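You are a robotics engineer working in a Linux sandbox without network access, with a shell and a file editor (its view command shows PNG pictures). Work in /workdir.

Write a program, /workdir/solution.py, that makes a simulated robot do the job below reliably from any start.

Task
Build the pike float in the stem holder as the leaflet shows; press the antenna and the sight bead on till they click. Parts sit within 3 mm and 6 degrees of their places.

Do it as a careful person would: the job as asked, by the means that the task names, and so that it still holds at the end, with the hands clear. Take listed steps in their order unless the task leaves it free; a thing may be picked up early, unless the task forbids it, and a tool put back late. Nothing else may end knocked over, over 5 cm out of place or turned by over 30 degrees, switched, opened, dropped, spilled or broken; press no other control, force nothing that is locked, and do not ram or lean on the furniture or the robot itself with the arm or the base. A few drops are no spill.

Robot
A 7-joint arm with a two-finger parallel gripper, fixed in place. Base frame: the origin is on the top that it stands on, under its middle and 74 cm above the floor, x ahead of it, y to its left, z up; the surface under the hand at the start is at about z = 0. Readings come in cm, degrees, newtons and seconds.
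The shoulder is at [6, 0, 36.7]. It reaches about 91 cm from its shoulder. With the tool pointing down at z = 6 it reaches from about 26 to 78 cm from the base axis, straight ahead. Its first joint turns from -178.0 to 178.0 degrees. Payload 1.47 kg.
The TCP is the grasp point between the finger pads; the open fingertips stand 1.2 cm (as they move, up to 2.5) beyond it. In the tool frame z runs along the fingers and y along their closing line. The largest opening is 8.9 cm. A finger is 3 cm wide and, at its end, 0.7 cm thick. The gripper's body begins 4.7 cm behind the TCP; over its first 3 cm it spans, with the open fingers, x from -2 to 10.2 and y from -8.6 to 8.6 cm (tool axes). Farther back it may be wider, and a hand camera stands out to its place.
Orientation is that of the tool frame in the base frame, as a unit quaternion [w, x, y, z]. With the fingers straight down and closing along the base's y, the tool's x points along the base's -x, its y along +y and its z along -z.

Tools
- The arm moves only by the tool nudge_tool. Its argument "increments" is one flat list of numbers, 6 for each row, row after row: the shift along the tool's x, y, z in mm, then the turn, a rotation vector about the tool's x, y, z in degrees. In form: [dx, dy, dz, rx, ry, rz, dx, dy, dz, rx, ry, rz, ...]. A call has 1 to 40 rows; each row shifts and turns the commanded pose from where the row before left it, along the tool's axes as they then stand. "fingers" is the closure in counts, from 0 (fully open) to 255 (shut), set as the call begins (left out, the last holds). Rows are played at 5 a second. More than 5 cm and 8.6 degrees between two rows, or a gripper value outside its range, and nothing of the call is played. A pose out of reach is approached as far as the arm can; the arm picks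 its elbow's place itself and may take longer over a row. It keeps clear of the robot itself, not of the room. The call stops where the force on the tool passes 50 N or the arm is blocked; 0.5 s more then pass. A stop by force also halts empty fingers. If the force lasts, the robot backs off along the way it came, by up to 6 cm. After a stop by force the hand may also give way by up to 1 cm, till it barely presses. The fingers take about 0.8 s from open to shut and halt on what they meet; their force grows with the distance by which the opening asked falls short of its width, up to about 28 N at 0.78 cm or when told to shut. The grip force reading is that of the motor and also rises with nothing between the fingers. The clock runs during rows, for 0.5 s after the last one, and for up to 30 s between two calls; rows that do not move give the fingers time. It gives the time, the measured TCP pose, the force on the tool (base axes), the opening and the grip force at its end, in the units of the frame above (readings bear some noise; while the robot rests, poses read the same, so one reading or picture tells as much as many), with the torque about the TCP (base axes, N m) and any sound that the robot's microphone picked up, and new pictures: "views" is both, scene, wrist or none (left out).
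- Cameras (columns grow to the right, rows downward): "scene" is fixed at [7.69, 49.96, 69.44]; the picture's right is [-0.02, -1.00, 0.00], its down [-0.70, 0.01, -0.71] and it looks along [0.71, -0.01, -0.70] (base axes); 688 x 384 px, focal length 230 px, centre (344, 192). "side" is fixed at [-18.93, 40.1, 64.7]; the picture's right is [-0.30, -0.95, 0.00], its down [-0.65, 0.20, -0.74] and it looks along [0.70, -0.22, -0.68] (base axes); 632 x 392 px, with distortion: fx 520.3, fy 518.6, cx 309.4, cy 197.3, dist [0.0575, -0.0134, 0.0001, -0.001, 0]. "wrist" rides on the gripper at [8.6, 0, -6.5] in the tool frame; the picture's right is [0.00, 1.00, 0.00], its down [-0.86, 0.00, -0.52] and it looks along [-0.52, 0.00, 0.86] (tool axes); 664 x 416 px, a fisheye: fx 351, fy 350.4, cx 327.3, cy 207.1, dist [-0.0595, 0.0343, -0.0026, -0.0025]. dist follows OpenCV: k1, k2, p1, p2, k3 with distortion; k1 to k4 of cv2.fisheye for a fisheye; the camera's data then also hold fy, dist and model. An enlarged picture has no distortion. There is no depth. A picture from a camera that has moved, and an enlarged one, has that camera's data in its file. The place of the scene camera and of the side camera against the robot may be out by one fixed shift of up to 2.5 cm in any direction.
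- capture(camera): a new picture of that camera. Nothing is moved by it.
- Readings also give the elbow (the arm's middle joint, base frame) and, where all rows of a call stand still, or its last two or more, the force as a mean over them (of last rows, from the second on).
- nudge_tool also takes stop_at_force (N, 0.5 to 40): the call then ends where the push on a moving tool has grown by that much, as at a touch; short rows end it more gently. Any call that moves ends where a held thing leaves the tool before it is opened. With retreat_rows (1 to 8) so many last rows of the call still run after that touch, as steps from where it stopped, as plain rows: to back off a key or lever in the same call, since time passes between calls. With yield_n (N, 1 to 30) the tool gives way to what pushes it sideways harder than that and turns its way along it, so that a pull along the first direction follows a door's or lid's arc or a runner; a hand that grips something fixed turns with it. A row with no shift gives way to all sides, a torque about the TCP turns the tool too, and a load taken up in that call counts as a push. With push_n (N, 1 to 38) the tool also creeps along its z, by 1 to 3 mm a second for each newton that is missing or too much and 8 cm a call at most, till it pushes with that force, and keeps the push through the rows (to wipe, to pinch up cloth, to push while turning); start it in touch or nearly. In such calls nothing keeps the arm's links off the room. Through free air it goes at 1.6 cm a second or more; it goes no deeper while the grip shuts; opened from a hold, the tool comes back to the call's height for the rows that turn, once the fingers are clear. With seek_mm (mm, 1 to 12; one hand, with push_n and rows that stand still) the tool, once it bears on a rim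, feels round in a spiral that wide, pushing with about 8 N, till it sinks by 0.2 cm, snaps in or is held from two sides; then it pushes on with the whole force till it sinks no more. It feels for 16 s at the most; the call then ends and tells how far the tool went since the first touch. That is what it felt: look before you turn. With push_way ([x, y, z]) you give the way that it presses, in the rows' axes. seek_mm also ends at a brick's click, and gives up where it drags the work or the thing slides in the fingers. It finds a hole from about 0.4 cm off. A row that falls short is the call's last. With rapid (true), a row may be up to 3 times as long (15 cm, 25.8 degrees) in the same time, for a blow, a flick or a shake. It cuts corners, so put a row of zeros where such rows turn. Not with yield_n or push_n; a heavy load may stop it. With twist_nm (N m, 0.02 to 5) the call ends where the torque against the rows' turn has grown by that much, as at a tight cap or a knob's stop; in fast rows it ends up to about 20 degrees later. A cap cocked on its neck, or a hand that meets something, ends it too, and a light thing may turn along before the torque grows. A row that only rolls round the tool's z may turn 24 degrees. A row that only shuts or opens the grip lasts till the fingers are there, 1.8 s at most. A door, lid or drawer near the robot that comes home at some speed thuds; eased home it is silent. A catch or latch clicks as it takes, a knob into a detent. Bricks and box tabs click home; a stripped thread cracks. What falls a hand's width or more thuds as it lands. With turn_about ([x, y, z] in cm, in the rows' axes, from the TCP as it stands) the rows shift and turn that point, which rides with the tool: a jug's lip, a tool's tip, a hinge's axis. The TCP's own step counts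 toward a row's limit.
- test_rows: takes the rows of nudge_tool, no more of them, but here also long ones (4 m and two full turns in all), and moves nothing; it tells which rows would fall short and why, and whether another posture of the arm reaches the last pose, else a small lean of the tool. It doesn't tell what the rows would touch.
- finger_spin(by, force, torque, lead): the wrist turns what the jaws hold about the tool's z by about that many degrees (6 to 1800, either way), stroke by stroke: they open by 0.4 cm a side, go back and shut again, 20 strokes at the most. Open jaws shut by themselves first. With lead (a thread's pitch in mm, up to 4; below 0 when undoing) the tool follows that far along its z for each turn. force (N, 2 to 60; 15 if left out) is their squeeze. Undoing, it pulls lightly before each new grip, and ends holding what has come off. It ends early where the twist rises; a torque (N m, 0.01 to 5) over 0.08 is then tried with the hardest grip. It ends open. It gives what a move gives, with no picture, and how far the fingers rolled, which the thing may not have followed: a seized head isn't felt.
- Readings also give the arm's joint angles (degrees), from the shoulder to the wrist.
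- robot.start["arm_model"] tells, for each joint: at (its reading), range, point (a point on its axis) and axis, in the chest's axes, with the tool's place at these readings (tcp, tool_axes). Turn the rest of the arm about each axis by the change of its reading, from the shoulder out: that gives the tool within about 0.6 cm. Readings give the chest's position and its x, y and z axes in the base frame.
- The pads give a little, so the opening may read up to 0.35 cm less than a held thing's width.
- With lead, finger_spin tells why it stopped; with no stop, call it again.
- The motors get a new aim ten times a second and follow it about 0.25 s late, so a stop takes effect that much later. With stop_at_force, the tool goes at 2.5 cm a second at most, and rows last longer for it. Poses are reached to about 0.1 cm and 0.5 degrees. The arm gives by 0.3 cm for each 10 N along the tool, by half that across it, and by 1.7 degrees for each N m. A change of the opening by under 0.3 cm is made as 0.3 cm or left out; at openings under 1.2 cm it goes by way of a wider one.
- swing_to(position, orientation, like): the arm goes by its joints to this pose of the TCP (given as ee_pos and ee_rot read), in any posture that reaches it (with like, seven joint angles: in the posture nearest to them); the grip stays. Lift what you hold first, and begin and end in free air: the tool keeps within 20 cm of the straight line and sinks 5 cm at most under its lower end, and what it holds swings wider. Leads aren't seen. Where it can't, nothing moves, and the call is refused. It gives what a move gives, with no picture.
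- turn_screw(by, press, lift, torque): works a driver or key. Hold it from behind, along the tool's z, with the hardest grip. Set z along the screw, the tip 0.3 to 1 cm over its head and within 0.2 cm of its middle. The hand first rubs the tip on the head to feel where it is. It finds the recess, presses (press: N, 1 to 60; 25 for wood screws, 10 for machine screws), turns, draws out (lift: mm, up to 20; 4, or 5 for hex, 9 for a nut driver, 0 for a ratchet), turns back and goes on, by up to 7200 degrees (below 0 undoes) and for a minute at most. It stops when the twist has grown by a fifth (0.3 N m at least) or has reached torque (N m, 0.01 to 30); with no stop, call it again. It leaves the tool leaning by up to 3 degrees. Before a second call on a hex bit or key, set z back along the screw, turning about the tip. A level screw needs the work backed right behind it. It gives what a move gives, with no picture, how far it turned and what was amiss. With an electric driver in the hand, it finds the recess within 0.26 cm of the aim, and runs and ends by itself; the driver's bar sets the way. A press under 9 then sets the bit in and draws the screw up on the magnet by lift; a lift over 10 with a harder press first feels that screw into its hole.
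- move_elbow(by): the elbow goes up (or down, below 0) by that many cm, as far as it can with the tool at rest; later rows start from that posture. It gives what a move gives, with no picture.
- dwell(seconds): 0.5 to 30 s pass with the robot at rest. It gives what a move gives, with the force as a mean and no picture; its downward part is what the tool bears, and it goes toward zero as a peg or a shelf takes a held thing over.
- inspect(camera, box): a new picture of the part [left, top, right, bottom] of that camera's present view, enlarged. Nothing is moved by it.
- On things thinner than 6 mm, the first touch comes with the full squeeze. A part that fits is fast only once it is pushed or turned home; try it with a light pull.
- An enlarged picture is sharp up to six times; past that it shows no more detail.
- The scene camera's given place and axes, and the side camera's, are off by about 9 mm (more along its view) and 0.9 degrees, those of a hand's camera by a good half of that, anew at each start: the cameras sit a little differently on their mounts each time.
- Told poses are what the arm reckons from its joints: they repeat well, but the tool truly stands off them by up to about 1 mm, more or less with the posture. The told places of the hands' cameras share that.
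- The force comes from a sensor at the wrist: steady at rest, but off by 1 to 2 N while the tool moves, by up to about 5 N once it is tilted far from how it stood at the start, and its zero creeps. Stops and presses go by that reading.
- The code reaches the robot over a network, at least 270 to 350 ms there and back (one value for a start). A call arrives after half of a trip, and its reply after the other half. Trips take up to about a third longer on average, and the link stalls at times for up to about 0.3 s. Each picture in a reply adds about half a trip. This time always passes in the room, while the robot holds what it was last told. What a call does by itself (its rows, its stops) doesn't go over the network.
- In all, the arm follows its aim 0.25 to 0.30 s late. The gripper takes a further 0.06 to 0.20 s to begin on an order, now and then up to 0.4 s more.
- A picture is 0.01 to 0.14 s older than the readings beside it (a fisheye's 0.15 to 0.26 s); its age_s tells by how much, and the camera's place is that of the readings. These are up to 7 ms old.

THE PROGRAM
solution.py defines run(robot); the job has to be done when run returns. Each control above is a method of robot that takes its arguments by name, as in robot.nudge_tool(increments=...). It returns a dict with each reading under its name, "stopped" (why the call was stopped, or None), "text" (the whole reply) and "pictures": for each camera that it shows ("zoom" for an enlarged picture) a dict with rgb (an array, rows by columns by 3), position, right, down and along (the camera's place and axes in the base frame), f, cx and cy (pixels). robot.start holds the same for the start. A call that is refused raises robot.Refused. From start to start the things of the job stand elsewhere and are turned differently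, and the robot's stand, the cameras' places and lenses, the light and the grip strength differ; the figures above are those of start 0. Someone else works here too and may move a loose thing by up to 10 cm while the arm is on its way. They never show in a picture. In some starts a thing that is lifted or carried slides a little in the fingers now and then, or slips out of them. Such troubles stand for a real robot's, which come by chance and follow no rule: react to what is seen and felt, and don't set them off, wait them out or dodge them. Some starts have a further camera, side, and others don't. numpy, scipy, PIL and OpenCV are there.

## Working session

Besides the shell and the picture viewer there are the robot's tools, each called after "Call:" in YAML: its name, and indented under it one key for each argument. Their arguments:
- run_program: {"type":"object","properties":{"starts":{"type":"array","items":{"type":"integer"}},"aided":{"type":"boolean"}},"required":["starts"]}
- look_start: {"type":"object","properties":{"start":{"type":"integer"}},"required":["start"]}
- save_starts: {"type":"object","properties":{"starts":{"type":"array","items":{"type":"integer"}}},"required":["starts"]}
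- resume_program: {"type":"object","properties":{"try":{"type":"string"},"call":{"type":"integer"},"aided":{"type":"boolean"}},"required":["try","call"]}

Start 0 reads:
clock: 0.0
ee_pos: [39.33, 15.34, 26.83]
ee_rot: [0.0, 0.001, 1.0, 0.0]
ft_force: [0.0, 0.0, 0.0]
moment: [0.0, 0.0, 0.0]
opening: 8.88
finger_force: 0.0
joint angles: [72.6, -22.2, -45.9, 142.5, -19.4, 55.0, -139.6]
elbow: [7.3, -8.51, 65.19]
chest position: [0.01, 0.0, 36.69]
chest axes: [[1.0, -0.0004, 0.0], [0.0004, 1.0, 0.0], [0.0, 0.0, 1.0]]
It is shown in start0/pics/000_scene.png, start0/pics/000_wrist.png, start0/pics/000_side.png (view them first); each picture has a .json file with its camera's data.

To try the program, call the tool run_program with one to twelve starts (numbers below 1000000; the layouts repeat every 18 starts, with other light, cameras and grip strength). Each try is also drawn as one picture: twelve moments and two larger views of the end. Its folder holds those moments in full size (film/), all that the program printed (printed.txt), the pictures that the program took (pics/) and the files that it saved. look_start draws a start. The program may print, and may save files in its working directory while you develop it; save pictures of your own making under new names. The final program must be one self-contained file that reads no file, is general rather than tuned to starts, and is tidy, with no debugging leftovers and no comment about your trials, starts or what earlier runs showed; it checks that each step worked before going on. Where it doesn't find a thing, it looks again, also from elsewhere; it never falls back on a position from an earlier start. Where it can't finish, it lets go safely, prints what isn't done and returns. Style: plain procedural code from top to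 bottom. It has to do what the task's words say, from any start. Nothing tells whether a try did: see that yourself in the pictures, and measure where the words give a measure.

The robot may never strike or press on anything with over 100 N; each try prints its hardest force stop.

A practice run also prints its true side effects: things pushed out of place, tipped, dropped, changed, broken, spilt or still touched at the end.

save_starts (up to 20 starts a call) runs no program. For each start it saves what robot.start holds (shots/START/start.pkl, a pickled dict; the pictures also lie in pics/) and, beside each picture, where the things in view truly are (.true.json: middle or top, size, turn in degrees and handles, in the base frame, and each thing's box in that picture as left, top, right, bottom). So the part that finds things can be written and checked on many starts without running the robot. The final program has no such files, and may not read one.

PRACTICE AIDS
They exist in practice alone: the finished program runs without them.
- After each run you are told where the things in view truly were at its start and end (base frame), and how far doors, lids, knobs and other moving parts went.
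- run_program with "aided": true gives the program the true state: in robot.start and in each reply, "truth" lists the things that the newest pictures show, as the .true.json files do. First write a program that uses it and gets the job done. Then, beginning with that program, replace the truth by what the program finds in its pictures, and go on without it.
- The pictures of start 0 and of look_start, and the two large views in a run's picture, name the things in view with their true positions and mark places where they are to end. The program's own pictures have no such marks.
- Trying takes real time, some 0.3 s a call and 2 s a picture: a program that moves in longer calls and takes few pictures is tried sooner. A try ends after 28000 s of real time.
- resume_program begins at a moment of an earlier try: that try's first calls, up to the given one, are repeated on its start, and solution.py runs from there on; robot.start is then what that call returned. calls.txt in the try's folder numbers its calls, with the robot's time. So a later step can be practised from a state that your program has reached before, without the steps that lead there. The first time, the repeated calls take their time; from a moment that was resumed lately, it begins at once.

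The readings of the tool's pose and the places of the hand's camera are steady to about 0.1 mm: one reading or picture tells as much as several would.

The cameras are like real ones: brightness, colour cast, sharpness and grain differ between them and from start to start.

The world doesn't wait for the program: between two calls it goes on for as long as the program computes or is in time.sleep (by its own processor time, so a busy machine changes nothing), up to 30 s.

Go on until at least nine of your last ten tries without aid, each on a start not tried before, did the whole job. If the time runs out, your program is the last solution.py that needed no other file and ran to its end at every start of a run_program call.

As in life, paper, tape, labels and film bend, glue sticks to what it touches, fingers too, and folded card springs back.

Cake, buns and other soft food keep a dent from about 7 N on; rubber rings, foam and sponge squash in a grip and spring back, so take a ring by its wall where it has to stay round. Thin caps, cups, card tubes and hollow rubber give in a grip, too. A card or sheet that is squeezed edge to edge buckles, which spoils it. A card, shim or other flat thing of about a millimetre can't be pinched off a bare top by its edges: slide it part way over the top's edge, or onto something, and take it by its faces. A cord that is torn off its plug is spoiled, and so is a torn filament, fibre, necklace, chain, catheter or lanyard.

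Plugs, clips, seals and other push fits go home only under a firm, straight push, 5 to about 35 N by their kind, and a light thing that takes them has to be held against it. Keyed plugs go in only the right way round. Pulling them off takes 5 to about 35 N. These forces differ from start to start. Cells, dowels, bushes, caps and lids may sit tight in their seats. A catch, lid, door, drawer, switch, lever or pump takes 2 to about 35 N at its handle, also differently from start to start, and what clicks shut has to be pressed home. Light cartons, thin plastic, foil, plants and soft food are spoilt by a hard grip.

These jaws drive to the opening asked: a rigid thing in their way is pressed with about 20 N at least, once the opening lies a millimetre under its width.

```bash
cd /workdir; ls -laR . | head -50; cat start0/pics/*.json; nproc; free -g; python3 -c "import cv2, scipy, numpy; print(cv2.__version__, scipy.__version__, numpy.__version__)"
```

```text
.:
total 16
drwxr-xr-x  4 agent agent 4096 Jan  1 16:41 .
drwxr-xr-x 22 root  root  4096 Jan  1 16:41 ..
drwxr-xr-x  2 agent agent 4096 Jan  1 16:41 pics
drwxr-xr-x  3 agent agent 4096 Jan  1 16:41 start0

./pics:
total 8
drwxr-xr-x 2 agent agent 4096 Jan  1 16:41 .
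drwxr-xr-x 4 agent agent 4096 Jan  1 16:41 ..

./start0:
total 12
drwxr-xr-x 3 agent agent 4096 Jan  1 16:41 .
drwxr-xr-x 4 agent agent 4096 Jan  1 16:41 ..
drwxr-xr-x 2 agent agent 4096 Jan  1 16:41 pics

./start0/pics:
total 1036
drwxr-xr-x 2 agent agent   4096 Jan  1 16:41 .
drwxr-xr-x 3 agent agent   4096 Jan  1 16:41 ..
-rw-r--r-- 1 agent agent    195 Jan  1  1970 000_scene.json
-rw-r--r-- 1 agent agent 397735 Jan  1  1970 000_scene.png
-rw-r--r-- 1 agent agent    269 Jan  1  1970 000_side.json
-rw-r--r-- 1 agent agent 313545 Jan  1  1970 000_side.png
-rw-r--r-- 1 agent agent    272 Jan  1  1970 000_wrist.json
-rw-r--r-- 1 agent agent 320111 Jan  1  1970 000_wrist.png
{"position": [7.69, 49.96, 69.44], "right": [-0.0161, -0.9999, 0.0], "down": [-0.7001, 0.0113, -0.7139], "along": [0.7138, -0.0115, -0.7002], "f": 229.9, "cx": 344.0, "cy": 192.0, "age_s": 0.024}{"position": [-18.93, 40.1, 64.7], "right": [-0.2987, -0.9543, 0.0], "down": [-0.6454, 0.202, -0.7366], "along": [0.703, -0.22, -0.6763], "f": 520.3, "cx": 309.4, "cy": 197.3, "fy": 518.6, "dist": [0.0575, -0.0134, 0.0001, -0.001, 0], "model": "radial", "age_s": 0.026}{"position": [30.73, 15.32, 33.35], "right": [0.0015, 1.0, -0.0008], "down": [0.8558, -0.0009, 0.5173], "along": [0.5173, -0.0015, -0.8558], "f": 351.0, "cx": 327.3, "cy": 207.1, "fy": 350.4, "dist": [-0.0595, 0.0343, -0.0026, -0.0025], "model": "fisheye", "age_s": 0.188}2
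               total        used        free      shared  buff/cache   available
Mem:               3           0           3           0           0           3
Swap:              0           0           0
4.12.0 1.16.1 2.3.5
```

View /workdir/start0/pics/000_scene.png

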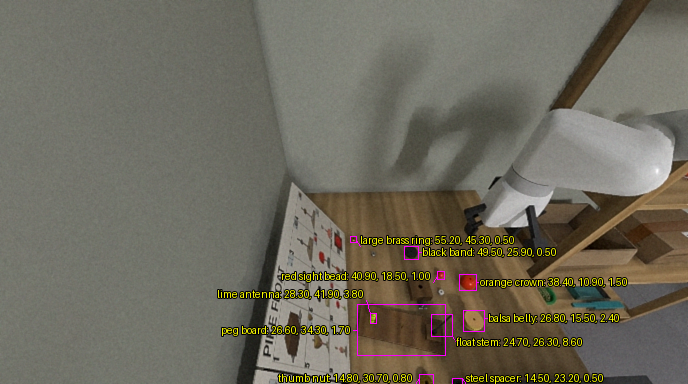

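View /workdir/start0/pics/000_wrist.png

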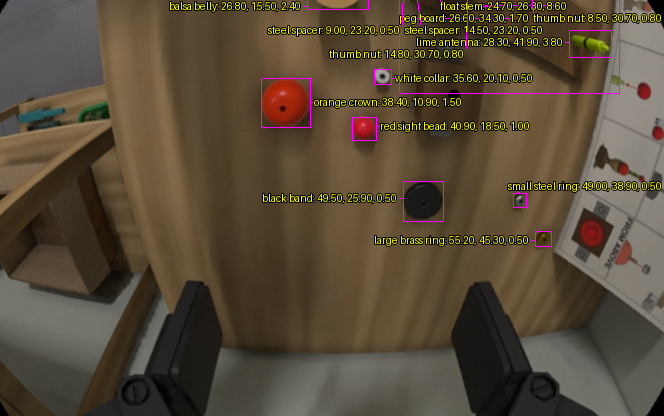

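View /workdir/start0/pics/000_side.png

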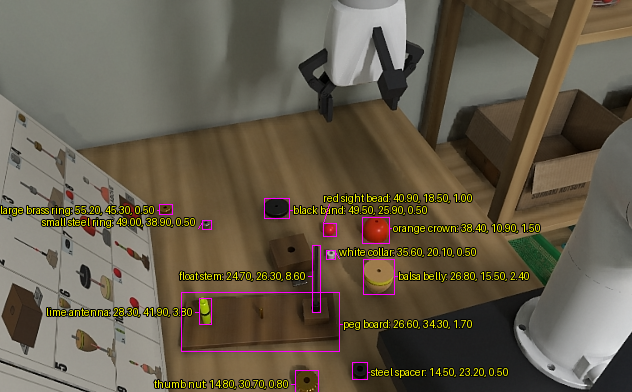

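Call:
save_starts:
  starts: [0,1,2,3,4,5,6,7,8,9,10,11,12,13,14,15,16,17]

```text
shots/0: start.pkl, pics/000_scene.true.json, pics/000_wrist.true.json, pics/000_side.true.json
shots/1: start.pkl, pics/000_scene.true.json, pics/000_wrist.true.json, pics/000_side.true.json
shots/2: start.pkl, pics/000_scene.true.json, pics/000_wrist.true.json, pics/000_side.true.json
shots/3: start.pkl, pics/000_scene.true.json, pics/000_wrist.true.json, pics/000_side.true.json
shots/4: start.pkl, pics/000_scene.true.json, pics/000_wrist.true.json, pics/000_side.true.json
shots/5: start.pkl, pics/000_scene.true.json, pics/000_wrist.true.json, pics/000_side.true.json
shots/6: start.pkl, pics/000_scene.true.json, pics/000_wrist.true.json, pics/000_side.true.json
shots/7: start.pkl, pics/000_scene.true.json, pics/000_wrist.true.json, pics/000_side.true.json
shots/8: start.pkl, pics/000_scene.true.json, pics/000_wrist.true.json, pics/000_side.true.json
shots/9: start.pkl, pics/000_scene.true.json, pics/000_wrist.true.json, pics/000_side.true.json
shots/10: start.pkl, pics/000_scene.true.json, pics/000_wrist.true.json, pics/000_side.true.json
shots/11: start.pkl, pics/000_scene.true.json, pics/000_wrist.true.json, pics/000_side.true.json
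shots/12: start.pkl, pics/000_scene.true.json, pics/000_wrist.true.json, pics/000_side.true.json
shots/13: start.pkl, pics/000_scene.true.json, pics/000_wrist.true.json, pics/000_side.true.json
shots/14: start.pkl, pics/000_scene.true.json, pics/000_wrist.true.json, pics/000_side.true.json
shots/15: start.pkl, pics/000_scene.true.json, pics/000_wrist.true.json, pics/000_side.true.json
shots/16: start.pkl, pics/000_scene.true.json, pics/000_wrist.true.json, pics/000_side.true.json
shots/17: start.pkl, pics/000_scene.true.json, pics/000_wrist.true.json, pics/000_side.true.json
```

Call:
look_start:
  start: 1

```text
clock: 0.0
ee_pos: [40.73, -25.06, 30.63]
ee_rot: [0.0, 0.0, 1.0, 0.001]
ft_force: [0.0, 0.0, 0.0]
moment: [0.0, 0.0, 0.0]
opening: 8.87
finger_force: 0.0
joint angles: [-41.9, -6.5, 5.9, 127.6, 0.8, 58.9, 143.6]
elbow: [7.79, -0.8, 66.42]
chest position: [0.0, 0.01, 36.69]
chest axes: [[1.0, 0.0004, 0.0], [-0.0004, 1.0, 0.0], [0.0, 0.0, 1.0]]
pictures: runs/002_start1/pics/000_scene.png, runs/002_start1/pics/000_wrist.png, runs/002_start1/pics/000_side.png
```

```bash
cd /workdir; ls shots/0/pics; cat shots/0/pics/000_scene.true.json; echo; cat shots/0/pics/000_wrist.true.json; echo;  python3 -c "
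import pickle
d=pickle.load(open('shots/0/start.pkl','rb'))
for k,v in d.items():
    if k=='pictures':
        for c,p in v.items():
            print(c,{a:(b if a!='rgb' else b.shape) for a,b in p.items()})
    else: print(k,':',v)
"
```

```text
000_scene.json
000_scene.png
000_scene.true.json
000_side.json
000_side.png
000_side.true.json
000_wrist.json
000_wrist.png
000_wrist.true.json
{"time_s": 0.0, "things": [{"name": "float stem", "centre": [24.7, 26.3, 8.6], "size": [1.2, 1.2, 15.2], "yaw": -13.0, "tilt": 0, "foot_top_z": [1.0, 16.2], "box": [431, 314, 452, 336]}, {"name": "small steel ring", "centre": [49.0, 38.9, 0.5], "size": [1.5, 1.4, 0.9], "yaw": 101.0, "tilt": 0, "foot_top_z": [0.0, 0.9]}, {"name": "large brass ring", "centre": [55.2, 45.3, 0.5], "size": [2.1, 2.0, 0.9], "yaw": 129.0, "tilt": 0, "foot_top_z": [0.0, 0.9], "box": [350, 236, 356, 242]}, {"name": "balsa belly", "centre": [26.8, 15.5, 2.4], "size": [4.6, 4.4, 4.8], "yaw": 158.0, "tilt": 0, "foot_top_z": [0.0, 4.8], "box": [463, 310, 484, 331]}, {"name": "black band", "centre": [49.5, 25.9, 0.5], "size": [4.6, 4.4, 0.9], "yaw": -154.0, "tilt": 0, "foot_top_z": [0.0, 0.9], "box": [404, 246, 418, 259]}, {"name": "orange crown", "centre": [38.4, 10.9, 1.5], "size": [4.6, 4.4, 3.0], "yaw": 111.0, "tilt": 0, "foot_top_z": [0.0, 3.0], "box": [459, 274, 476, 290]}, {"name": "white collar", "centre": [35.6, 20.1, 0.5], "size": [1.4, 1.3, 1.0], "yaw": 165.0, "tilt": 0, "foot_top_z": [0.0, 1.0]}, {"name": "lime antenna", "centre": [28.3, 41.9, 3.8], "size": [1.2, 1.1, 5.6], "yaw": -13.0, "tilt": 0, "foot_top_z": [1.0, 6.6], "box": [370, 313, 376, 323]}, {"name": "red sight bead", "centre": [40.9, 18.5, 1.0], "size": [2.3, 2.2, 2.0], "yaw": 40.0, "tilt": 0, "foot_top_z": [0.0, 2.0], "box": [437, 271, 444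, 279]}, {"name": "peg board", "centre": [26.6, 34.3, 1.7], "size": [8.0, 22.5, 3.4], "yaw": -13.0, "tilt": 0, "foot_top_z": [0.0, 3.4], "box": [357, 304, 445, 355]}, {"name": "steel spacer", "centre": [14.5, 23.2, 0.5], "size": [2.0, 1.9, 1.0], "yaw": 0.0, "tilt": 0, "foot_top_z": [0.0, 1.0], "box": [452, 378, 462, 384]}, {"name": "thumb nut", "centre": [14.8, 30.7, 0.8], "size": [3.1, 3.1, 1.5], "yaw": 0.0, "tilt": 0, "foot_top_z": [0.0, 1.5], "box": [419, 374, 433, 384]}, {"name": "steel spacer", "centre": [9.0, 23.2, 0.5], "size": [2.0, 1.9, 1.0], "yaw": 0.0, "tilt": 0, "foot_top_z": [0.0, 1.0]}, {"name": "thumb nut", "centre": [8.5, 30.7, 0.8], "size": [3.1, 3.1, 1.5], "yaw": 0.0, "tilt": 0, "foot_top_z": [0.0, 1.5]}]}
{"time_s": 0.0, "things": [{"name": "float stem", "centre": [24.7, 26.3, 8.6], "size": [1.2, 1.2, 15.2], "yaw": -13.0, "tilt": 0, "foot_top_z": [1.0, 16.2], "box": [440, -71, 559, 5]}, {"name": "small steel ring", "centre": [49.0, 38.9, 0.5], "size": [1.5, 1.4, 0.9], "yaw": 101.0, "tilt": 0, "foot_top_z": [0.0, 0.9], "box": [513, 193, 526, 207]}, {"name": "large brass ring", "centre": [55.2, 45.3, 0.5], "size": [2.1, 2.0, 0.9], "yaw": 129.0, "tilt": 0, "foot_top_z": [0.0, 0.9], "box": [535, 231, 551, 246]}, {"name": "balsa belly", "centre": [26.8, 15.5, 2.4], "size": [4.6, 4.4, 4.8], "yaw": 158.0, "tilt": 0, "foot_top_z": [0.0, 4.8], "box": [307, -44, 368, 9]}, {"name": "black band", "centre": [49.5, 25.9, 0.5], "size": [4.6, 4.4, 0.9], "yaw": -154.0, "tilt": 0, "foot_top_z": [0.0, 0.9], "box": [403, 181, 443, 221]}, {"name": "orange crown", "centre": [38.4, 10.9, 1.5], "size": [4.6, 4.4, 3.0], "yaw": 111.0, "tilt": 0, "foot_top_z": [0.0, 3.0], "box": [261, 78, 310, 127]}, {"name": "white collar", "centre": [35.6, 20.1, 0.5], "size": [1.4, 1.3, 1.0],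 "yaw": 165.0, "tilt": 0, "foot_top_z": [0.0, 1.0], "box": [374, 69, 391, 84]}, {"name": "lime antenna", "centre": [28.3, 41.9, 3.8], "size": [1.2, 1.1, 5.6], "yaw": -13.0, "tilt": 0, "foot_top_z": [1.0, 6.6], "box": [569, 30, 611, 57]}, {"name": "red sight bead", "centre": [40.9, 18.5, 1.0], "size": [2.3, 2.2, 2.0], "yaw": 40.0, "tilt": 0, "foot_top_z": [0.0, 2.0], "box": [352, 117, 376, 140]}, {"name": "peg board", "centre": [26.6, 34.3, 1.7], "size": [8.0, 22.5, 3.4], "yaw": -13.0, "tilt": 0, "foot_top_z": [0.0, 3.4], "box": [399, -75, 619, 93]}, {"name": "steel spacer", "centre": [14.5, 23.2, 0.5], "size": [2.0, 1.9, 1.0], "yaw": 0.0, "tilt": 0, "foot_top_z": [0.0, 1.0], "box": [405, -131, 436, -107]}, {"name": "thumb nut", "centre": [14.8, 30.7, 0.8], "size": [3.1, 3.1, 1.5], "yaw": 0.0, "tilt": 0, "foot_top_z": [0.0, 1.5], "box": [470, -123, 519, -81]}, {"name": "steel spacer", "centre": [9.0, 23.2, 0.5], "size": [2.0, 1.9, 1.0], "yaw": 0.0, "tilt": 0, "foot_top_z": [0.0, 1.0], "box": [406, -170, 435, -150]}, {"name": "thumb nut", "centre": [8.5, 30.7, 0.8], "size": [3.1, 3.1, 1.5], "yaw": 0.0, "tilt": 0, "foot_top_z": [0.0, 1.5], "box": [471, -159, 518, -130]}]}
stopped : None
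text : clock: 0.0
ee_pos: [39.33, 15.34, 26.83]
ee_rot: [0.0, 0.001, 1.0, 0.0]
ft_force: [0.0, 0.0, 0.0]
moment: [0.0, 0.0, 0.0]
opening: 8.88
finger_force: 0.0
joint angles: [72.6, -22.2, -45.9, 142.5, -19.4, 55.0, -139.6]
elbow: [7.3, -8.51, 65.19]
chest position: [0.01, 0.0, 36.69]
chest axes: [[1.0, -0.0004, 0.0], [0.0004, 1.0, 0.0], [0.0, 0.0, 1.0]]
clock : 0.0
ee_pos : [39.33, 15.34, 26.83]
ee_rot : [0.0, 0.001, 1.0, 0.0]
ft_force : [0.0, 0.0, 0.0]
moment : [0.0, 0.0, 0.0]
opening : 8.88
finger_force : 0.0
joint angles : [72.6, -22.2, -45.9, 142.5, -19.4, 55.0, -139.6]
elbow : [7.3, -8.51, 65.19]
chest position : [0.01, 0.0, 36.69]
chest axes : [[1.0, -0.0004, 0.0], [0.0004, 1.0, 0.0], [0.0, 0.0, 1.0]]
scene {'position': array([ 7.69, 49.96, 69.44]), 'right': array([-0.0161, -0.9999,  0.    ]), 'down': array([-0.7001,  0.0113, -0.7139]), 'along': array([ 0.7138, -0.0115, -0.7002]), 'f': 229.9, 'cx': 344.0, 'cy': 192.0, 'age_s': 0.024, 'rgb': (384, 688, 3)}
wrist {'position': array([30.73, 15.32, 33.35]), 'right': array([ 1.5e-03,  1.0e+00, -8.0e-04]), 'down': array([ 0.8558, -0.0009,  0.5173]), 'along': array([ 0.5173, -0.0015, -0.8558]), 'f': 351.0, 'cx': 327.3, 'cy': 207.1, 'fy': 350.4, 'dist': array([-0.0595,  0.0343, -0.0026, -0.0025]), 'model': 'fisheye', 'age_s': 0.188, 'rgb': (416, 664, 3)}
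side {'position': array([-18.93,  40.1 ,  64.7 ]), 'right': array([-0.2987, -0.9543,  0.    ]), 'down': array([-0.6454,  0.202 , -0.7366]), 'along': array([ 0.703 , -0.22  , -0.6763]), 'f': 520.3, 'cx': 309.4, 'cy': 197.3, 'fy': 518.6, 'dist': array([ 0.0575, -0.0134,  0.0001, -0.001 ,  0.    ]), 'model': 'radial', 'age_s': 0.026, 'rgb': (392, 632, 3)}
arm_model : {'at': [72.6, -22.22, -45.9, 142.52, -19.36, 54.95, -139.64], 'range': [[-175.0, 175.0], [-116.0, 118.0], [-175.0, 175.0], [-3.0, 181.0], [-175.0, 175.0], [-95.0, 178.0], [-175.0, 175.0]], 'point': [[6.0, 0.0, 0.0], [6.0, 0.0, 0.0], [2.69, -10.57, 27.13], [7.3, -8.47, 28.51], [33.53, 10.43, 14.82], [33.53, 10.43, 14.82], [39.32, 15.35, 5.12]], 'axis': [[0.0, 0.0, 1.0], [-0.9542, 0.299, 0.0], [-0.1131, -0.3609, 0.9257], [-0.4653, 0.8424, 0.2716], [0.6239, 0.5298, -0.5745], [-0.6472, 0.7623, 0.0002], [-0.0003, 0.0, -1.0]], 'slides': [False, False, False, False, False, False, False], 'tcp': [39.32, 15.35, -9.86], 'tool_axes': [[-1.0, 0.0005, 0.0003], [0.0005, 1.0, 0.0], [-0.0003, 0.0, -1.0]]}
```

View /workdir/runs/002_start1/pics/000_scene.png

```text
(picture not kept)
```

View /workdir/runs/002_start1/pics/000_wrist.png

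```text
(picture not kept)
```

View /workdir/runs/002_start1/pics/000_side.png

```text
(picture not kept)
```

```bash
cd /workdir; cat > /tmp/list.py <<'E'
import json,glob,pickle,numpy as np
for s in range(18):
    d=pickle.load(open(f'shots/{s}/start.pkl','rb'))
    T={}
    for f in glob.glob(f'shots/{s}/pics/*.true.json'):
        for t in json.load(open(f))['things']:
            T[(t['name'],tuple(t['centre']))]=t
    print('== start',s,d['ee_pos'],d['ee_rot'],list(d['pictures']), d['chest position'])
    for c,p in d['pictures'].items(): print('   ',c,p['position'],p['along'],p['f'],p['rgb'].shape,p.get('model'))
    for k,t in sorted(T.items()):
        if t['name'] in('steel spacer','thumb nut'): continue
        print('  ',t['name'],t['centre'],t['size'],t['yaw'],t['tilt'], 'r=%.1f'%np.hypot(*t['centre'][:2]), {a:b for a,b in t.items() if a not in('name','centre','size','yaw','tilt','box','foot_top_z')})
E
python3 /tmp/list.py | head -230
```

```text
== start 0 [39.33, 15.34, 26.83] [0.0, 0.001, 1.0, 0.0] ['scene', 'wrist', 'side'] [0.01, 0.0, 36.69]
    scene [ 7.69 49.96 69.44] [ 0.7138 -0.0115 -0.7002] 229.9 (384, 688, 3) None
    wrist [30.73 15.32 33.35] [ 0.5173 -0.0015 -0.8558] 351.0 (416, 664, 3) fisheye
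    side [-18.93  40.1   64.7 ] [ 0.703  -0.22   -0.6763] 520.3 (392, 632, 3) radial
   balsa belly [26.8, 15.5, 2.4] [4.6, 4.4, 4.8] 158.0 0 r=31.0 {}
   black band [49.5, 25.9, 0.5] [4.6, 4.4, 0.9] -154.0 0 r=55.9 {}
   float stem [24.7, 26.3, 8.6] [1.2, 1.2, 15.2] -13.0 0 r=36.1 {}
   large brass ring [55.2, 45.3, 0.5] [2.1, 2.0, 0.9] 129.0 0 r=71.4 {}
   lime antenna [28.3, 41.9, 3.8] [1.2, 1.1, 5.6] -13.0 0 r=50.6 {}
   orange crown [38.4, 10.9, 1.5] [4.6, 4.4, 3.0] 111.0 0 r=39.9 {}
   peg board [26.6, 34.3, 1.7] [8.0, 22.5, 3.4] -13.0 0 r=43.4 {}
   red sight bead [40.9, 18.5, 1.0] [2.3, 2.2, 2.0] 40.0 0 r=44.9 {}
   small steel ring [49.0, 38.9, 0.5] [1.5, 1.4, 0.9] 101.0 0 r=62.6 {}
   white collar [35.6, 20.1, 0.5] [1.4, 1.3, 1.0] 165.0 0 r=40.9 {}
== start 1 [40.73, -25.06, 30.63] [0.0, 0.0, 1.0, 0.001] ['scene', 'wrist', 'side'] [0.0, 0.01, 36.69]
    scene [ -2.6  -48.42 100.08] [ 0.158   0.0344 -0.9868] 343.1 (384, 688, 3) None
    wrist [ 32.13 -25.06  37.19] [ 0.5168  0.0019 -0.8561] 351.0 (416, 664, 3) fisheye
    side [-29.5    3.45  72.94] [ 0.4831 -0.5658 -0.6682] 520.3 (392, 632, 3) radial
   balsa belly [4.7, -28.6, 2.4] [4.6, 4.4, 4.8] -129.0 0 r=29.0 {}
   black band [-0.7, -41.7, 0.5] [4.6, 4.4, 0.9] 50.0 0 r=41.7 {}
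   float stem [14.0, -37.3, 8.6] [1.2, 1.2, 15.2] -90.0 0 r=39.8 {}
   large brass ring [27.2, -64.1, 0.5] [2.1, 2.0, 0.9] -70.0 0 r=69.6 {}
   lime antenna [30.0, -37.4, 3.8] [1.2, 1.1, 5.6] -90.0 0 r=47.9 {}
   mould top [28.7, -4.0, 0.8] [17.2, 5.4, 1.6] -90.0 0 r=29.0 {}
   orange crown [23.6, -50.1, 1.5] [4.6, 4.4, 3.0] -84.0 0 r=55.4 {}
   peg board [22.3, -37.3, 1.7] [8.0, 22.5, 3.4] -90.0 0 r=43.5 {}
   pike float leaflet [47.5, -51.6, 13.3] [42.0, 19.3, 26.5] -88.0 0 r=70.1 {}
   red sight bead [21.0, -61.4, 1.0] [2.3, 2.2, 2.0] 62.0 0 r=64.9 {}
   sinker mould leaflet [48.1, -4.0, 13.3] [42.0, 19.3, 26.5] -90.0 0 r=48.3 {}
   small steel ring [9.9, -62.4, 0.5] [1.5, 1.4, 0.9] 29.0 0 r=63.2 {}
   white collar [2.9, -29.8, 0.5] [1.4, 1.3, 1.0] 77.0 0 r=29.9 {}
== start 2 [35.36, 34.9, 33.45] [0.0, 0.0, 1.0, 0.0] ['scene', 'wrist', 'side'] [0.0, 0.0, 36.7]
    scene [59.68  4.79 93.14] [-0.0943  0.1888 -0.9775] 408.7 (384, 688, 3) None
    wrist [26.72 34.91 39.97] [ 0.518   0.0016 -0.8554] 351.0 (416, 664, 3) fisheye
    side [  6.32 -24.47  55.51] [ 0.6293  0.5689 -0.5295] 520.3 (392, 632, 3) radial
   balsa belly [40.7, 31.9, 3.4] [4.6, 4.4, 4.8] 26.0 0 r=51.7 {}
   black band [57.9, 16.8, 0.5] [4.6, 4.4, 0.9] 111.0 0 r=60.3 {}
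   float stem [37.3, 21.6, 8.6] [1.2, 1.2, 15.2] -8.0 0 r=43.1 {}
   large brass ring [63.9, 36.8, 0.5] [2.1, 2.0, 0.9] 157.0 0 r=73.7 {}
   lime antenna [39.5, 37.4, 3.8] [1.2, 1.1, 5.6] -8.0 0 r=54.4 {}
   mould top [9.0, 38.7, 0.8] [17.2, 5.4, 1.6] 0.0 0 r=39.7 {}
   orange crown [44.3, 9.4, 1.5] [4.6, 4.4, 3.0] 20.0 0 r=45.3 {}
   peg board [38.4, 29.7, 1.7] [8.0, 22.5, 3.4] -8.0 0 r=48.5 {}
   pike float leaflet [54.2, 57.8, 13.3] [42.0, 19.3, 26.5] 1.0 0 r=79.2 {}
   red sight bead [75.3, 22.3, 1.0] [2.3, 2.2, 2.0] 166.0 0 r=78.5 {}
   small steel ring [57.2, 34.7, 0.5] [1.5, 1.4, 0.9] 171.0 0 r=66.9 {}
   white collar [48.3, 42.5, 0.5] [1.4, 1.3, 1.0] -158.0 0 r=64.3 {}
== start 3 [33.0, 34.41, 31.01] [0.0, 0.001, 1.0, 0.0] ['scene', 'wrist', 'side'] [-0.01, -0.01, 36.69]
    scene [60.42 -5.   88.68] [-0.047   0.3296 -0.943 ] 478.6 (384, 688, 3) None
    wrist [24.36 34.38 37.54] [ 0.5178 -0.0011 -0.8555] 351.0 (416, 664, 3) fisheye
    side [-4.39 40.11 56.27] [ 0.7722 -0.2971 -0.5616] 520.3 (392, 632, 3) radial
   balsa belly [38.0, 16.8, 2.4] [4.6, 4.4, 4.8] 108.0 180 r=41.5 {}
   black band [74.9, 31.3, 0.5] [4.6, 4.4, 0.9] 112.0 0 r=81.2 {}
   float stem [44.3, 18.3, 8.6] [1.2, 1.2, 15.2] -2.0 0 r=47.9 {}
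   large brass ring [73.2, 24.3, 0.5] [2.1, 2.0, 0.9] -53.0 0 r=77.1 {}
   lime antenna [44.8, 34.3, 3.8] [1.2, 1.1, 5.6] -2.0 0 r=56.4 {}
   mould top [14.0, 33.7, 0.8] [17.2, 5.4, 1.6] 0.0 0 r=36.5 {}
   orange crown [58.0, 8.6, 1.5] [4.6, 4.4, 3.0] 153.0 0 r=58.6 {}
   peg board [44.6, 26.5, 1.7] [8.0, 22.5, 3.4] -2.0 0 r=51.9 {}
   pike float leaflet [56.6, 52.9, 13.3] [42.0, 19.3, 26.5] 0.0 0 r=77.5 {}
   red sight bead [56.9, 35.6, 1.0] [2.3, 2.2, 2.0] -67.0 0 r=67.1 {}
   sinker mould leaflet [14.0, 53.1, 13.3] [42.0, 19.3, 26.5] 0.0 0 r=54.9 {}
   small steel ring [65.1, 16.4, 0.5] [1.5, 1.4, 0.9] -115.0 0 r=67.1 {}
   white collar [62.8, 36.4, 0.5] [1.4, 1.3, 1.0] -33.0 0 r=72.6 {}
== start 4 [35.6, 28.34, 26.96] [0.0, 0.0, 1.0, 0.0] ['scene', 'wrist', 'side'] [-0.01, 0.01, 36.69]
    scene [ 44.72  55.73 124.04] [-0.1146 -0.2726 -0.9553] 527.5 (384, 688, 3) None
    wrist [26.92 28.36 33.46] [ 5.167e-01 -1.000e-04 -8.562e-01] 351.0 (416, 664, 3) fisheye
    side [ 65.91  -3.06 124.14] [-0.2707  0.2505 -0.9295] 520.3 (392, 632, 3) radial
   balsa belly [16.8, 45.0, 2.4] [4.6, 4.4, 4.8] -148.0 180 r=48.0 {}
   black band [40.8, 15.1, 0.5] [4.6, 4.4, 0.9] 72.0 0 r=43.5 {}
   float stem [26.0, 24.9, 8.6] [1.2, 1.2, 15.2] -7.0 0 r=36.0 {}
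   large brass ring [41.2, 32.4, 0.5] [2.1, 2.0, 0.9] -139.0 0 r=52.4 {}
   lime antenna [27.8, 40.8, 3.8] [1.2, 1.1, 5.6] -7.0 0 r=49.4 {}
   orange crown [49.9, 28.7, 1.5] [4.6, 4.4, 3.0] 103.0 0 r=57.6 {}
   peg board [27.0, 33.1, 1.7] [8.0, 22.5, 3.4] -7.0 0 r=42.7 {}
   pike float leaflet [36.5, 58.1, 13.3] [42.0, 19.3, 26.5] 0.0 0 r=68.6 {}
   red sight bead [56.2, 37.6, 1.0] [2.3, 2.2, 2.0] -35.0 0 r=67.6 {}
   small steel ring [51.0, 20.4, 0.5] [1.5, 1.4, 0.9] -125.0 0 r=54.9 {}
   white collar [17.0, 36.2, 0.5] [1.4, 1.3, 1.0] 87.0 0 r=40.0 {}
== start 5 [44.53, -12.56, 30.74] [0.0, -0.001, 1.0, 0.0] ['scene', 'wrist', 'side'] [-0.01, 0.01, 36.72]
    scene [  8.1  -39.27  99.29] [ 0.1314 -0.0315 -0.9908] 396.8 (384, 688, 3) None
    wrist [ 35.9  -12.55  37.28] [ 0.5172  0.0022 -0.8559] 351.0 (416, 664, 3) fisheye
    side [45.31 24.72 57.31] [-0.2933 -0.7972 -0.5277] 520.3 (392, 632, 3) radial
   balsa belly [16.8, -47.8, 2.4] [4.6, 4.4, 4.8] -53.0 0 r=50.7 {}
   black band [38.1, -63.8, 0.5] [4.6, 4.4, 0.9] 150.0 0 r=74.3 {}
   float stem [26.4, -36.5, 8.6] [1.2, 1.2, 15.2] -77.0 0 r=45.0 {}
   large brass ring [18.1, -35.9, 0.5] [2.1, 2.0, 0.9] -117.0 0 r=40.2 {}
   lime antenna [42.0, -32.9, 3.8] [1.2, 1.1, 5.6] -77.0 0 r=53.4 {}
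   mould top [38.7, -4.0, 0.8] [17.2, 5.4, 1.6] -90.0 0 r=38.9 {}
   orange crown [40.6, -45.3, 1.5] [4.6, 4.4, 3.0] -97.0 0 r=60.8 {}
   peg board [34.5, -34.6, 1.7] [8.0, 22.5, 3.4] -77.0 0 r=48.9 {}
   red sight bead [23.9, -55.4, 1.0] [2.3, 2.2, 2.0] -37.0 0 r=60.3 {}
   sinker mould leaflet [58.1, -4.0, 13.3] [42.0, 19.3, 26.5] -90.0 0 r=58.2 {}
   small steel ring [29.8, -72.5, 0.5] [1.5, 1.4, 0.9] -105.0 0 r=78.4 {}
   white collar [18.2, -20.1, 0.5] [1.4, 1.3, 1.0] -85.0 0 r=27.1 {}
== start 6 [43.14, -16.74, 33.22] [0.0, 0.001, 1.0, 0.0] ['scene', 'wrist', 'side'] [0.01, 0.02, 36.71]
    scene [ 47.15 -10.61  95.46] [ 0.1059  0.3211 -0.9411] 505.5 (384, 688, 3) None
    wrist [ 34.56 -16.68  39.73] [ 5.163e-01 -1.000e-04 -8.564e-01] 351.0 (416, 664, 3) fisheye
    side [  5.56 -33.02  61.09] [ 0.5609  0.6172 -0.5518] 520.3 (392, 632, 3) radial
   balsa belly [52.3, 30.5, 2.4] [4.6, 4.4, 4.8] -25.0 0 r=60.5 {}
   black band [76.8, 25.1, 0.5] [4.6, 4.4, 0.9] 56.0 0 r=80.8 {}
   blue jar lid [65.7, -40.0, 44.7] [8.9, 8.8, 1.5] 180.0 0 r=76.9 {}
   blue-lidded stock jar [65.7, -40.0, 37.1] [8.7, 8.7, 16.0] 180.0 0 r=76.9 {}
   float stem [35.7, 20.6, 8.6] [1.2, 1.2, 15.2] 0.0 0 r=41.2 {}
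   large brass ring [52.9, 37.5, 0.5] [2.1, 2.0, 0.9] -179.0 0 r=64.8 {}
   lime antenna [35.8, 36.6, 3.8] [1.2, 1.1, 5.6] 0.0 0 r=51.2 {}
   orange crown [57.4, 13.9, 1.5] [4.6, 4.4, 3.0] -61.0 0 r=59.1 {}
   red sight bead [42.1, 7.6, 1.0] [2.3, 2.2, 2.0] 113.0 0 r=42.8 {}
   small steel ring [60.1, 36.9, 0.5] [1.5, 1.4, 0.9] -176.0 0 r=70.5 {}
   white collar [58.1, 21.1, 0.5] [1.4, 1.3, 1.0] 138.0 0 r=61.8 {}
== start 7 [32.84, 39.53, 25.56] [0.0, 0.0, 1.0, 0.0] ['scene', 'wrist', 'side'] [-0.01, 0.0, 36.7]
    scene [59.62  7.05 96.69] [-0.122   0.1151 -0.9858] 494.1 (384, 688, 3) None
    wrist [24.17 39.56 32.11] [ 5.165e-01 -6.000e-04 -8.563e-01] 351.0 (416, 664, 3) fisheye
    side [-17.35  29.39  61.35] [ 0.7981 -0.1268 -0.589 ] 520.3 (392, 632, 3) radial
   balsa belly [59.1, 34.8, 2.4] [4.6, 4.4, 4.8] 175.0 0 r=68.6 {}
   black band [46.4, 10.3, 0.5] [4.6, 4.4, 0.9] -6.0 0 r=47.5 {}
   float stem [35.3, 17.2, 8.6] [1.2, 1.2, 15.2] 6.0 0 r=39.3 {}
   large brass ring [63.9, 21.1, 0.5] [2.1, 2.0, 0.9] -107.0 0 r=67.3 {}
   lime antenna [33.6, 33.1, 3.8] [1.2, 1.1, 5.6] 6.0 0 r=47.2 {}
   mould top [4.0, 38.7, 0.8] [17.2, 5.4, 1.6] 0.0 0 r=38.9 {}
   orange crown [55.7, 16.6, 1.5] [4.6, 4.4, 3.0] -7.0 0 r=58.1 {}
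   peg board [34.4, 25.4, 1.7] [8.0, 22.5, 3.4] 6.0 0 r=42.8 {}
   pike float leaflet [46.5, 58.1, 13.3] [42.0, 19.3, 26.5] 0.0 0 r=74.4 {}
   red sight bead [58.9, 29.2, 1.0] [2.3, 2.2, 2.0] 20.0 0 r=65.7 {}
   small steel ring [44.8, 17.3, 0.5] [1.5, 1.4, 0.9] -82.0 0 r=48.0 {}
   white collar [44.7, 39.5, 0.5] [1.4, 1.3, 1.0] 137.0 0 r=59.7 {}
== start 8 [18.52, 40.78, 28.88] [0.0, 0.001, 1.0, 0.0] ['scene', 'wrist', 'side'] [-0.0, 0.01, 36.69]
    scene [28.79 -2.28 92.51] [ 0.119   0.3001 -0.9465] 447.9 (384, 688, 3) None
    wrist [ 9.92 40.83 35.42] [ 0.5169 -0.0012 -0.8561] 351.0 (416, 664, 3) fisheye
    side [-23.02  39.36  59.91] [ 0.7591 -0.2354 -0.6069] 520.3 (392, 632, 3) radial
   balsa belly [57.7, 19.7, 2.4] [4.6, 4.4, 4.8] 68.0 0 r=61.0 {}
   black band [53.0, 29.4, 0.5] [4.6, 4.4, 0.9] -70.0 0 r=60.6 {}
   float stem [22.9, 24.0, 8.6] [1.2, 1.2, 15.2] -4.0 0 r=33.2 {}
   large brass ring [43.3, 18.7, 0.5] [2.1, 2.0, 0.9] -99.0 0 r=47.2 {}
   lime antenna [24.1, 39.9, 3.8] [1.2, 1.1, 5.6] -4.0 0 r=46.6 {}
   orange crown [41.9, 40.5, 1.5] [4.6, 4.4, 3.0] 130.0 0 r=58.3 {}
   peg board [23.5, 32.2, 1.7] [8.0, 22.5, 3.4] -4.0 0 r=39.9 {}
   pike float leaflet [37.6, 58.2, 13.3] [42.0, 19.3, 26.5] 1.0 0 r=69.3 {}
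   red sight bead [28.0, 16.3, 1.0] [2.3, 2.2, 2.0] 171.0 0 r=32.4 {}
   sinker mould leaflet [-6.0, 58.1, 13.3] [42.0, 19.3, 26.5] 0.0 0 r=58.4 {}
   small steel ring [32.8, 36.2, 0.5] [1.5, 1.4, 0.9] 132.0 0 r=48.8 {}
   white collar [45.7, 14.5, 0.5] [1.4, 1.3, 1.0] -121.0 0 r=47.9 {}
== start 9 [27.49, 31.7, 26.82] [0.0, -0.001, 1.0, 0.0] ['scene', 'wrist', 'side'] [0.01, 0.0, 36.71]
    scene [59.93 -1.75 93.46] [-0.0514  0.2466 -0.9677] 399.8 (384, 688, 3) None
    wrist [18.88 31.74 33.37] [ 5.173e-01  4.000e-04 -8.558e-01] 351.0 (416, 664, 3) fisheye
    side [12.98 55.43 71.38] [ 0.549  -0.3542 -0.757 ] 489.4 (392, 632, 3) radial
   balsa belly [54.0, 42.2, 2.4] [4.6, 4.4, 4.8] 169.0 0 r=68.5 {}
   black band [53.0, 14.0, 0.5] [4.6, 4.4, 0.9] 58.0 0 r=54.8 {}
   float stem [44.0, 22.2, 8.6] [1.2, 1.2, 15.2] 0.0 0 r=49.3 {}
   large brass ring [70.0, 31.5, 0.5] [2.1, 2.0, 0.9] 71.0 0 r=76.8 {}
   lime antenna [44.0, 38.2, 3.8] [1.2, 1.1, 5.6] 0.0 0 r=58.3 {}
   mould top [14.0, 38.7, 0.8] [17.2, 5.4, 1.6] 0.0 0 r=41.2 {}
   orange crown [82.9, 32.2, 1.5] [4.6, 4.4, 3.0] 175.0 0 r=88.9 {}
   peg board [44.0, 30.4, 1.7] [8.0, 22.5, 3.4] 0.0 0 r=53.5 {}
   red sight bead [73.9, 38.1, 1.0] [2.3, 2.2, 2.0] -11.0 0 r=83.1 {}
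   sinker mould leaflet [14.0, 58.1, 13.3] [42.0, 19.3, 26.5] 0.0 0 r=59.8 {}
   small steel ring [59.4, 20.4, 0.5] [1.5, 1.4, 0.9] -27.0 0 r=62.8 {}
   white collar [59.6, 14.2, 0.5] [1.4, 1.3, 1.0] -24.0 0 r=61.3 {}
== start 10 [46.21, -3.26, 29.72] [0.0, -0.001, 1.0, 0.0] ['scene', 'wrist', 'side'] [-0.0, -0.01, 36.7]
    scene [67.5  -2.05 91.41] [-0.3671  0.264  -0.8919] 527.5 (384, 688, 3) None
    wrist [37.59 -3.24 36.22] [ 5.154e-01 -2.000e-04 -8.569e-01] 351.0 (416, 664, 3) fisheye
    side [ 7.19 47.37 83.16] [ 0.356  -0.2417 -0.9027] 520.3 (392, 632, 3) radial
   balsa belly [53.4, 37.6, 2.4] [4.6, 4.4, 4.8] -125.0 0 r=65.3 {}
   black band [43.3, 41.5, 0.5] [4.6, 4.4, 0.9] 57.0 0 r=60.0 {}
   blue-lidded stock jar [60.7, -35.0, 37.1] [8.7, 8.7, 16.0] 180.0 0 r=70.1 {}
   float stem [29.0, 22.2, 8.6] [1.2, 1.2, 15.2] 0.0 0 r=36.5 {}
   large brass ring [39.3, 18.9, 0.5] [2.1, 2.0, 0.9] 123.0 0 r=43.6 {}
   lime antenna [29.0, 38.2, 3.8] [1.2, 1.1, 5.6] 0.0 0 r=48.0 {}
   orange crown [62.2, 25.8, 1.5] [4.6, 4.4, 3.0] 60.0 0 r=67.3 {}
   red sight bead [18.9, 39.9, 1.0] [2.3, 2.2, 2.0] -130.0 0 r=44.1 {}
   small steel ring [35.0, 9.8, 0.5] [1.5, 1.4, 0.9] -1.0 0 r=36.3 {}
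   stock red and navy float [62.3, -32.6, 30.2] [4.2, 1.4, 1.4] 158.0 40 r=70.3 {}
   white collar [38.3, 8.7, 0.5] [1.4, 1.3, 1.0] -7.0 0 r=39.3 {}
== start 11 [41.33, 1.1, 34.34] [0.001, 0.0, 1.0, -0.001] ['scene', 'wrist', 'side'] [0.0, 0.0, 36.7]
    scene [25.49 -1.48 95.21] [ 0.0838  0.2901 -0.9533] 342.0 (384, 688, 3) None
    wrist [32.64  1.15 40.86] [ 0.5197 -0.0024 -0.8544] 351.0 (416, 664, 3) fisheye
    side [-13.05  51.93  64.75] [ 0.6303 -0.3826 -0.6756] 441.1 (392, 632, 3) radial
   balsa belly [48.9, 13.1, 2.4] [4.6, 4.4, 4.8] -8.0 0 r=50.6 {}
   black band [30.8, 12.4, 0.5] [4.6, 4.4, 0.9] -53.0 0 r=33.2 {}
   blue-lidded stock jar [60.7, -35.0, 37.1] [8.7, 8.7, 16.0] 180.0 0 r=70.1 {}
   float stem [28.1, 21.1, 8.6] [1.2, 1.2, 15.2] 0.0 0 r=35.1 {}
   large brass ring [56.1, 31.1, 0.5] [2.1, 2.0, 0.9] -34.0 0 r=64.1 {}
   lime antenna [28.0, 37.1, 3.8] [1.2, 1.1, 5.6] 0.0 0 r=46.5 {}
   orange crown [51.2, 22.1, 1.5] [4.6, 4.4, 3.0] 94.0 0 r=55.8 {}
   red sight bead [65.9, 26.8, 1.0] [2.3, 2.2, 2.0] 133.0 0 r=71.1 {}
   small steel ring [39.8, 40.2, 0.5] [1.5, 1.4, 0.9] 79.0 0 r=56.6 {}
   stock red and navy float [62.3, -32.6, 30.2] [4.2, 1.4, 1.4] 158.0 40 r=70.3 {}
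   white collar [22.7, 46.1, 0.5] [1.4, 1.3, 1.0] -58.0 0 r=51.4 {}
== start 12 [26.65, -26.11, 30.55] [-0.001, -0.001, 1.0, 0.0] ['scene', 'wrist', 'side'] [-0.0, -0.01, 36.7]
    scene [ 26.13 -26.51  91.73] [ 0.3758  0.0471 -0.9255] 527.5 (384, 688, 3) None
    wrist [ 18.06 -26.14  37.12] [ 0.5156  0.0019 -0.8569] 351.0 (416, 664, 3) fisheye
    side [49.59 29.31 77.07] [ 0.0136 -0.5899 -0.8074] 384.5 (392, 632, 3) radial
   balsa belly [44.3, -14.4, 1.8] [4.6, 4.4, 4.8] 133.0 73 r=46.6 {}
   black band [65.7, -36.5, 0.5] [4.6, 4.4, 0.9] 14.0 0 r=75.2 {}
   float stem [40.9, -5.0, 8.6] [1.2, 1.2, 15.2] -46.0 0 r=41.2 {}
   large brass ring [62.1, -27.9, 0.5] [2.1, 2.0, 0.9] -141.0 0 r=68.1 {}
   lime antenna [52.5, 6.1, 3.8] [1.2, 1.1, 5.6] -46.0 0 r=52.9 {}
   orange crown [60.5, -7.5, 1.5] [4.6, 4.4, 3.0] 117.0 0 r=61.0 {}
   peg board [46.9, 0.7, 1.7] [8.0, 22.5, 3.4] -46.0 0 r=46.9 {}
   red sight bead [43.2, -17.9, 1.0] [2.3, 2.2, 2.0] 22.0 0 r=46.8 {}
   small steel ring [60.8, 1.4, 0.5] [1.5, 1.4, 0.9] 153.0 0 r=60.8 {}
   white collar [54.4, -25.0, 0.5] [1.4, 1.3, 1.0] 36.0 0 r=59.9 {}
== start 13 [-0.26, -46.51, 31.47] [0.0, 0.0, 1.0, 0.0] ['scene', 'wrist', 'side'] [0.0, -0.01, 36.69]
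    scene [  0.91 -72.21  90.27] [ 0.1087  0.2515 -0.9617] 449.3 (384, 688, 3) None
    wrist [ -8.94 -46.55  37.93] [ 5.172e-01 -5.000e-04 -8.558e-01] 351.0 (416, 664, 3) fisheye
    side [-25.02  -4.27  69.6 ] [ 0.435  -0.5951 -0.6758] 520.3 (392, 632, 3) radial
   balsa belly [19.5, -67.5, 2.4] [4.6, 4.4, 4.8] -148.0 0 r=70.3 {}
   black band [10.5, -69.6, 0.5] [4.6, 4.4, 0.9] -105.0 0 r=70.4 {}
   float stem [10.4, -33.2, 8.6] [1.2, 1.2, 15.2] -95.0 0 r=34.8 {}
   large brass ring [14.2, -55.1, 0.5] [2.1, 2.0, 0.9] -98.0 0 r=56.9 {}
   lime antenna [26.3, -34.6, 3.8] [1.2, 1.1, 5.6] -95.0 0 r=43.5 {}
   orange crown [7.7, -51.8, 1.5] [4.6, 4.4, 3.0] -174.0 0 r=52.4 {}
   peg board [18.6, -33.9, 1.7] [8.0, 22.5, 3.4] -95.0 0 r=38.7 {}
   red sight bead [26.4, -24.8, 1.0] [2.3, 2.2, 2.0] 150.0 0 r=36.2 {}
   small steel ring [28.4, -69.6, 0.5] [1.5, 1.4, 0.9] 17.0 0 r=75.2 {}
   white collar [14.5, -61.4, 0.5] [1.4, 1.3, 1.0] -149.0 0 r=63.1 {}
== start 14 [45.48, -8.69, 31.39] [0.0, 0.0, 1.0, 0.0] ['scene', 'wrist', 'side'] [0.01, -0.02, 36.71]
    scene [ 67.18 -12.92  92.95] [-0.1946  0.3516 -0.9157] 409.4 (384, 688, 3) None
    wrist [36.8  -8.72 37.93] [ 0.5164  0.0027 -0.8563] 351.0 (416, 664, 3) fisheye
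    side [-10.86  37.45  64.81] [ 0.772  -0.0854 -0.6298] 520.3 (392, 632, 3) radial
   balsa belly [59.9, 31.4, 3.3] [4.6, 4.4, 4.8] -109.0 0 r=67.6 {}
   black band [60.8, 31.4, 0.5] [4.6, 4.4, 0.9] -16.0 0 r=68.4 {}
   blue-lidded stock jar [65.7, -35.0, 37.1] [8.7, 8.7, 16.0] 180.0 0 r=74.4 {}
   float stem [32.0, 22.9, 8.6] [1.2, 1.2, 15.2] 0.0 0 r=39.3 {}
   large brass ring [44.4, 11.1, 0.5] [2.1, 2.0, 0.9] 172.0 0 r=45.8 {}
   lime antenna [32.1, 38.9, 3.8] [1.2, 1.1, 5.6] 0.0 0 r=50.4 {}
   orange crown [56.0, 11.2, 1.5] [4.6, 4.4, 3.0] 91.0 0 r=57.1 {}
   red sight bead [73.4, 34.2, 1.0] [2.3, 2.2, 2.0] -169.0 0 r=81.0 {}
   small steel ring [42.7, 32.0, 0.5] [1.5, 1.4, 0.9] -21.0 0 r=53.4 {}
   stock red and navy float [64.8, -33.3, 30.2] [4.2, 1.4, 1.4] 31.0 3 r=72.9 {}
```

```bash
cd /workdir; mkdir -p dev; cat > /tmp/sheet.py <<'E'
import pickle,numpy as np,cv2
for cam in ['scene','side','wrist']:
  for part in range(2):
    ims=[]
    for s in range(part*9,part*9+9):
        d=pickle.load(open(f'shots/{s}/start.pkl','rb'))
        im=np.zeros((420,690,3),np.uint8)
        if cam in d['pictures']:
            r=d['pictures'][cam]['rgb'][:420,:690]
            im[:r.shape[0],:r.shape[1]]=r[...,::-1]
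        cv2.putText(im,str(s),(5,30),0,1,(0,255,255),2)
        ims.append(im)
    cv2.imwrite(f'dev/sheet_{cam}{part}.png',np.vstack([np.hstack(ims[i*3:i*3+3]) for i in range(3)]))
E
python3 /tmp/sheet.py
```

```text
(no output)
```

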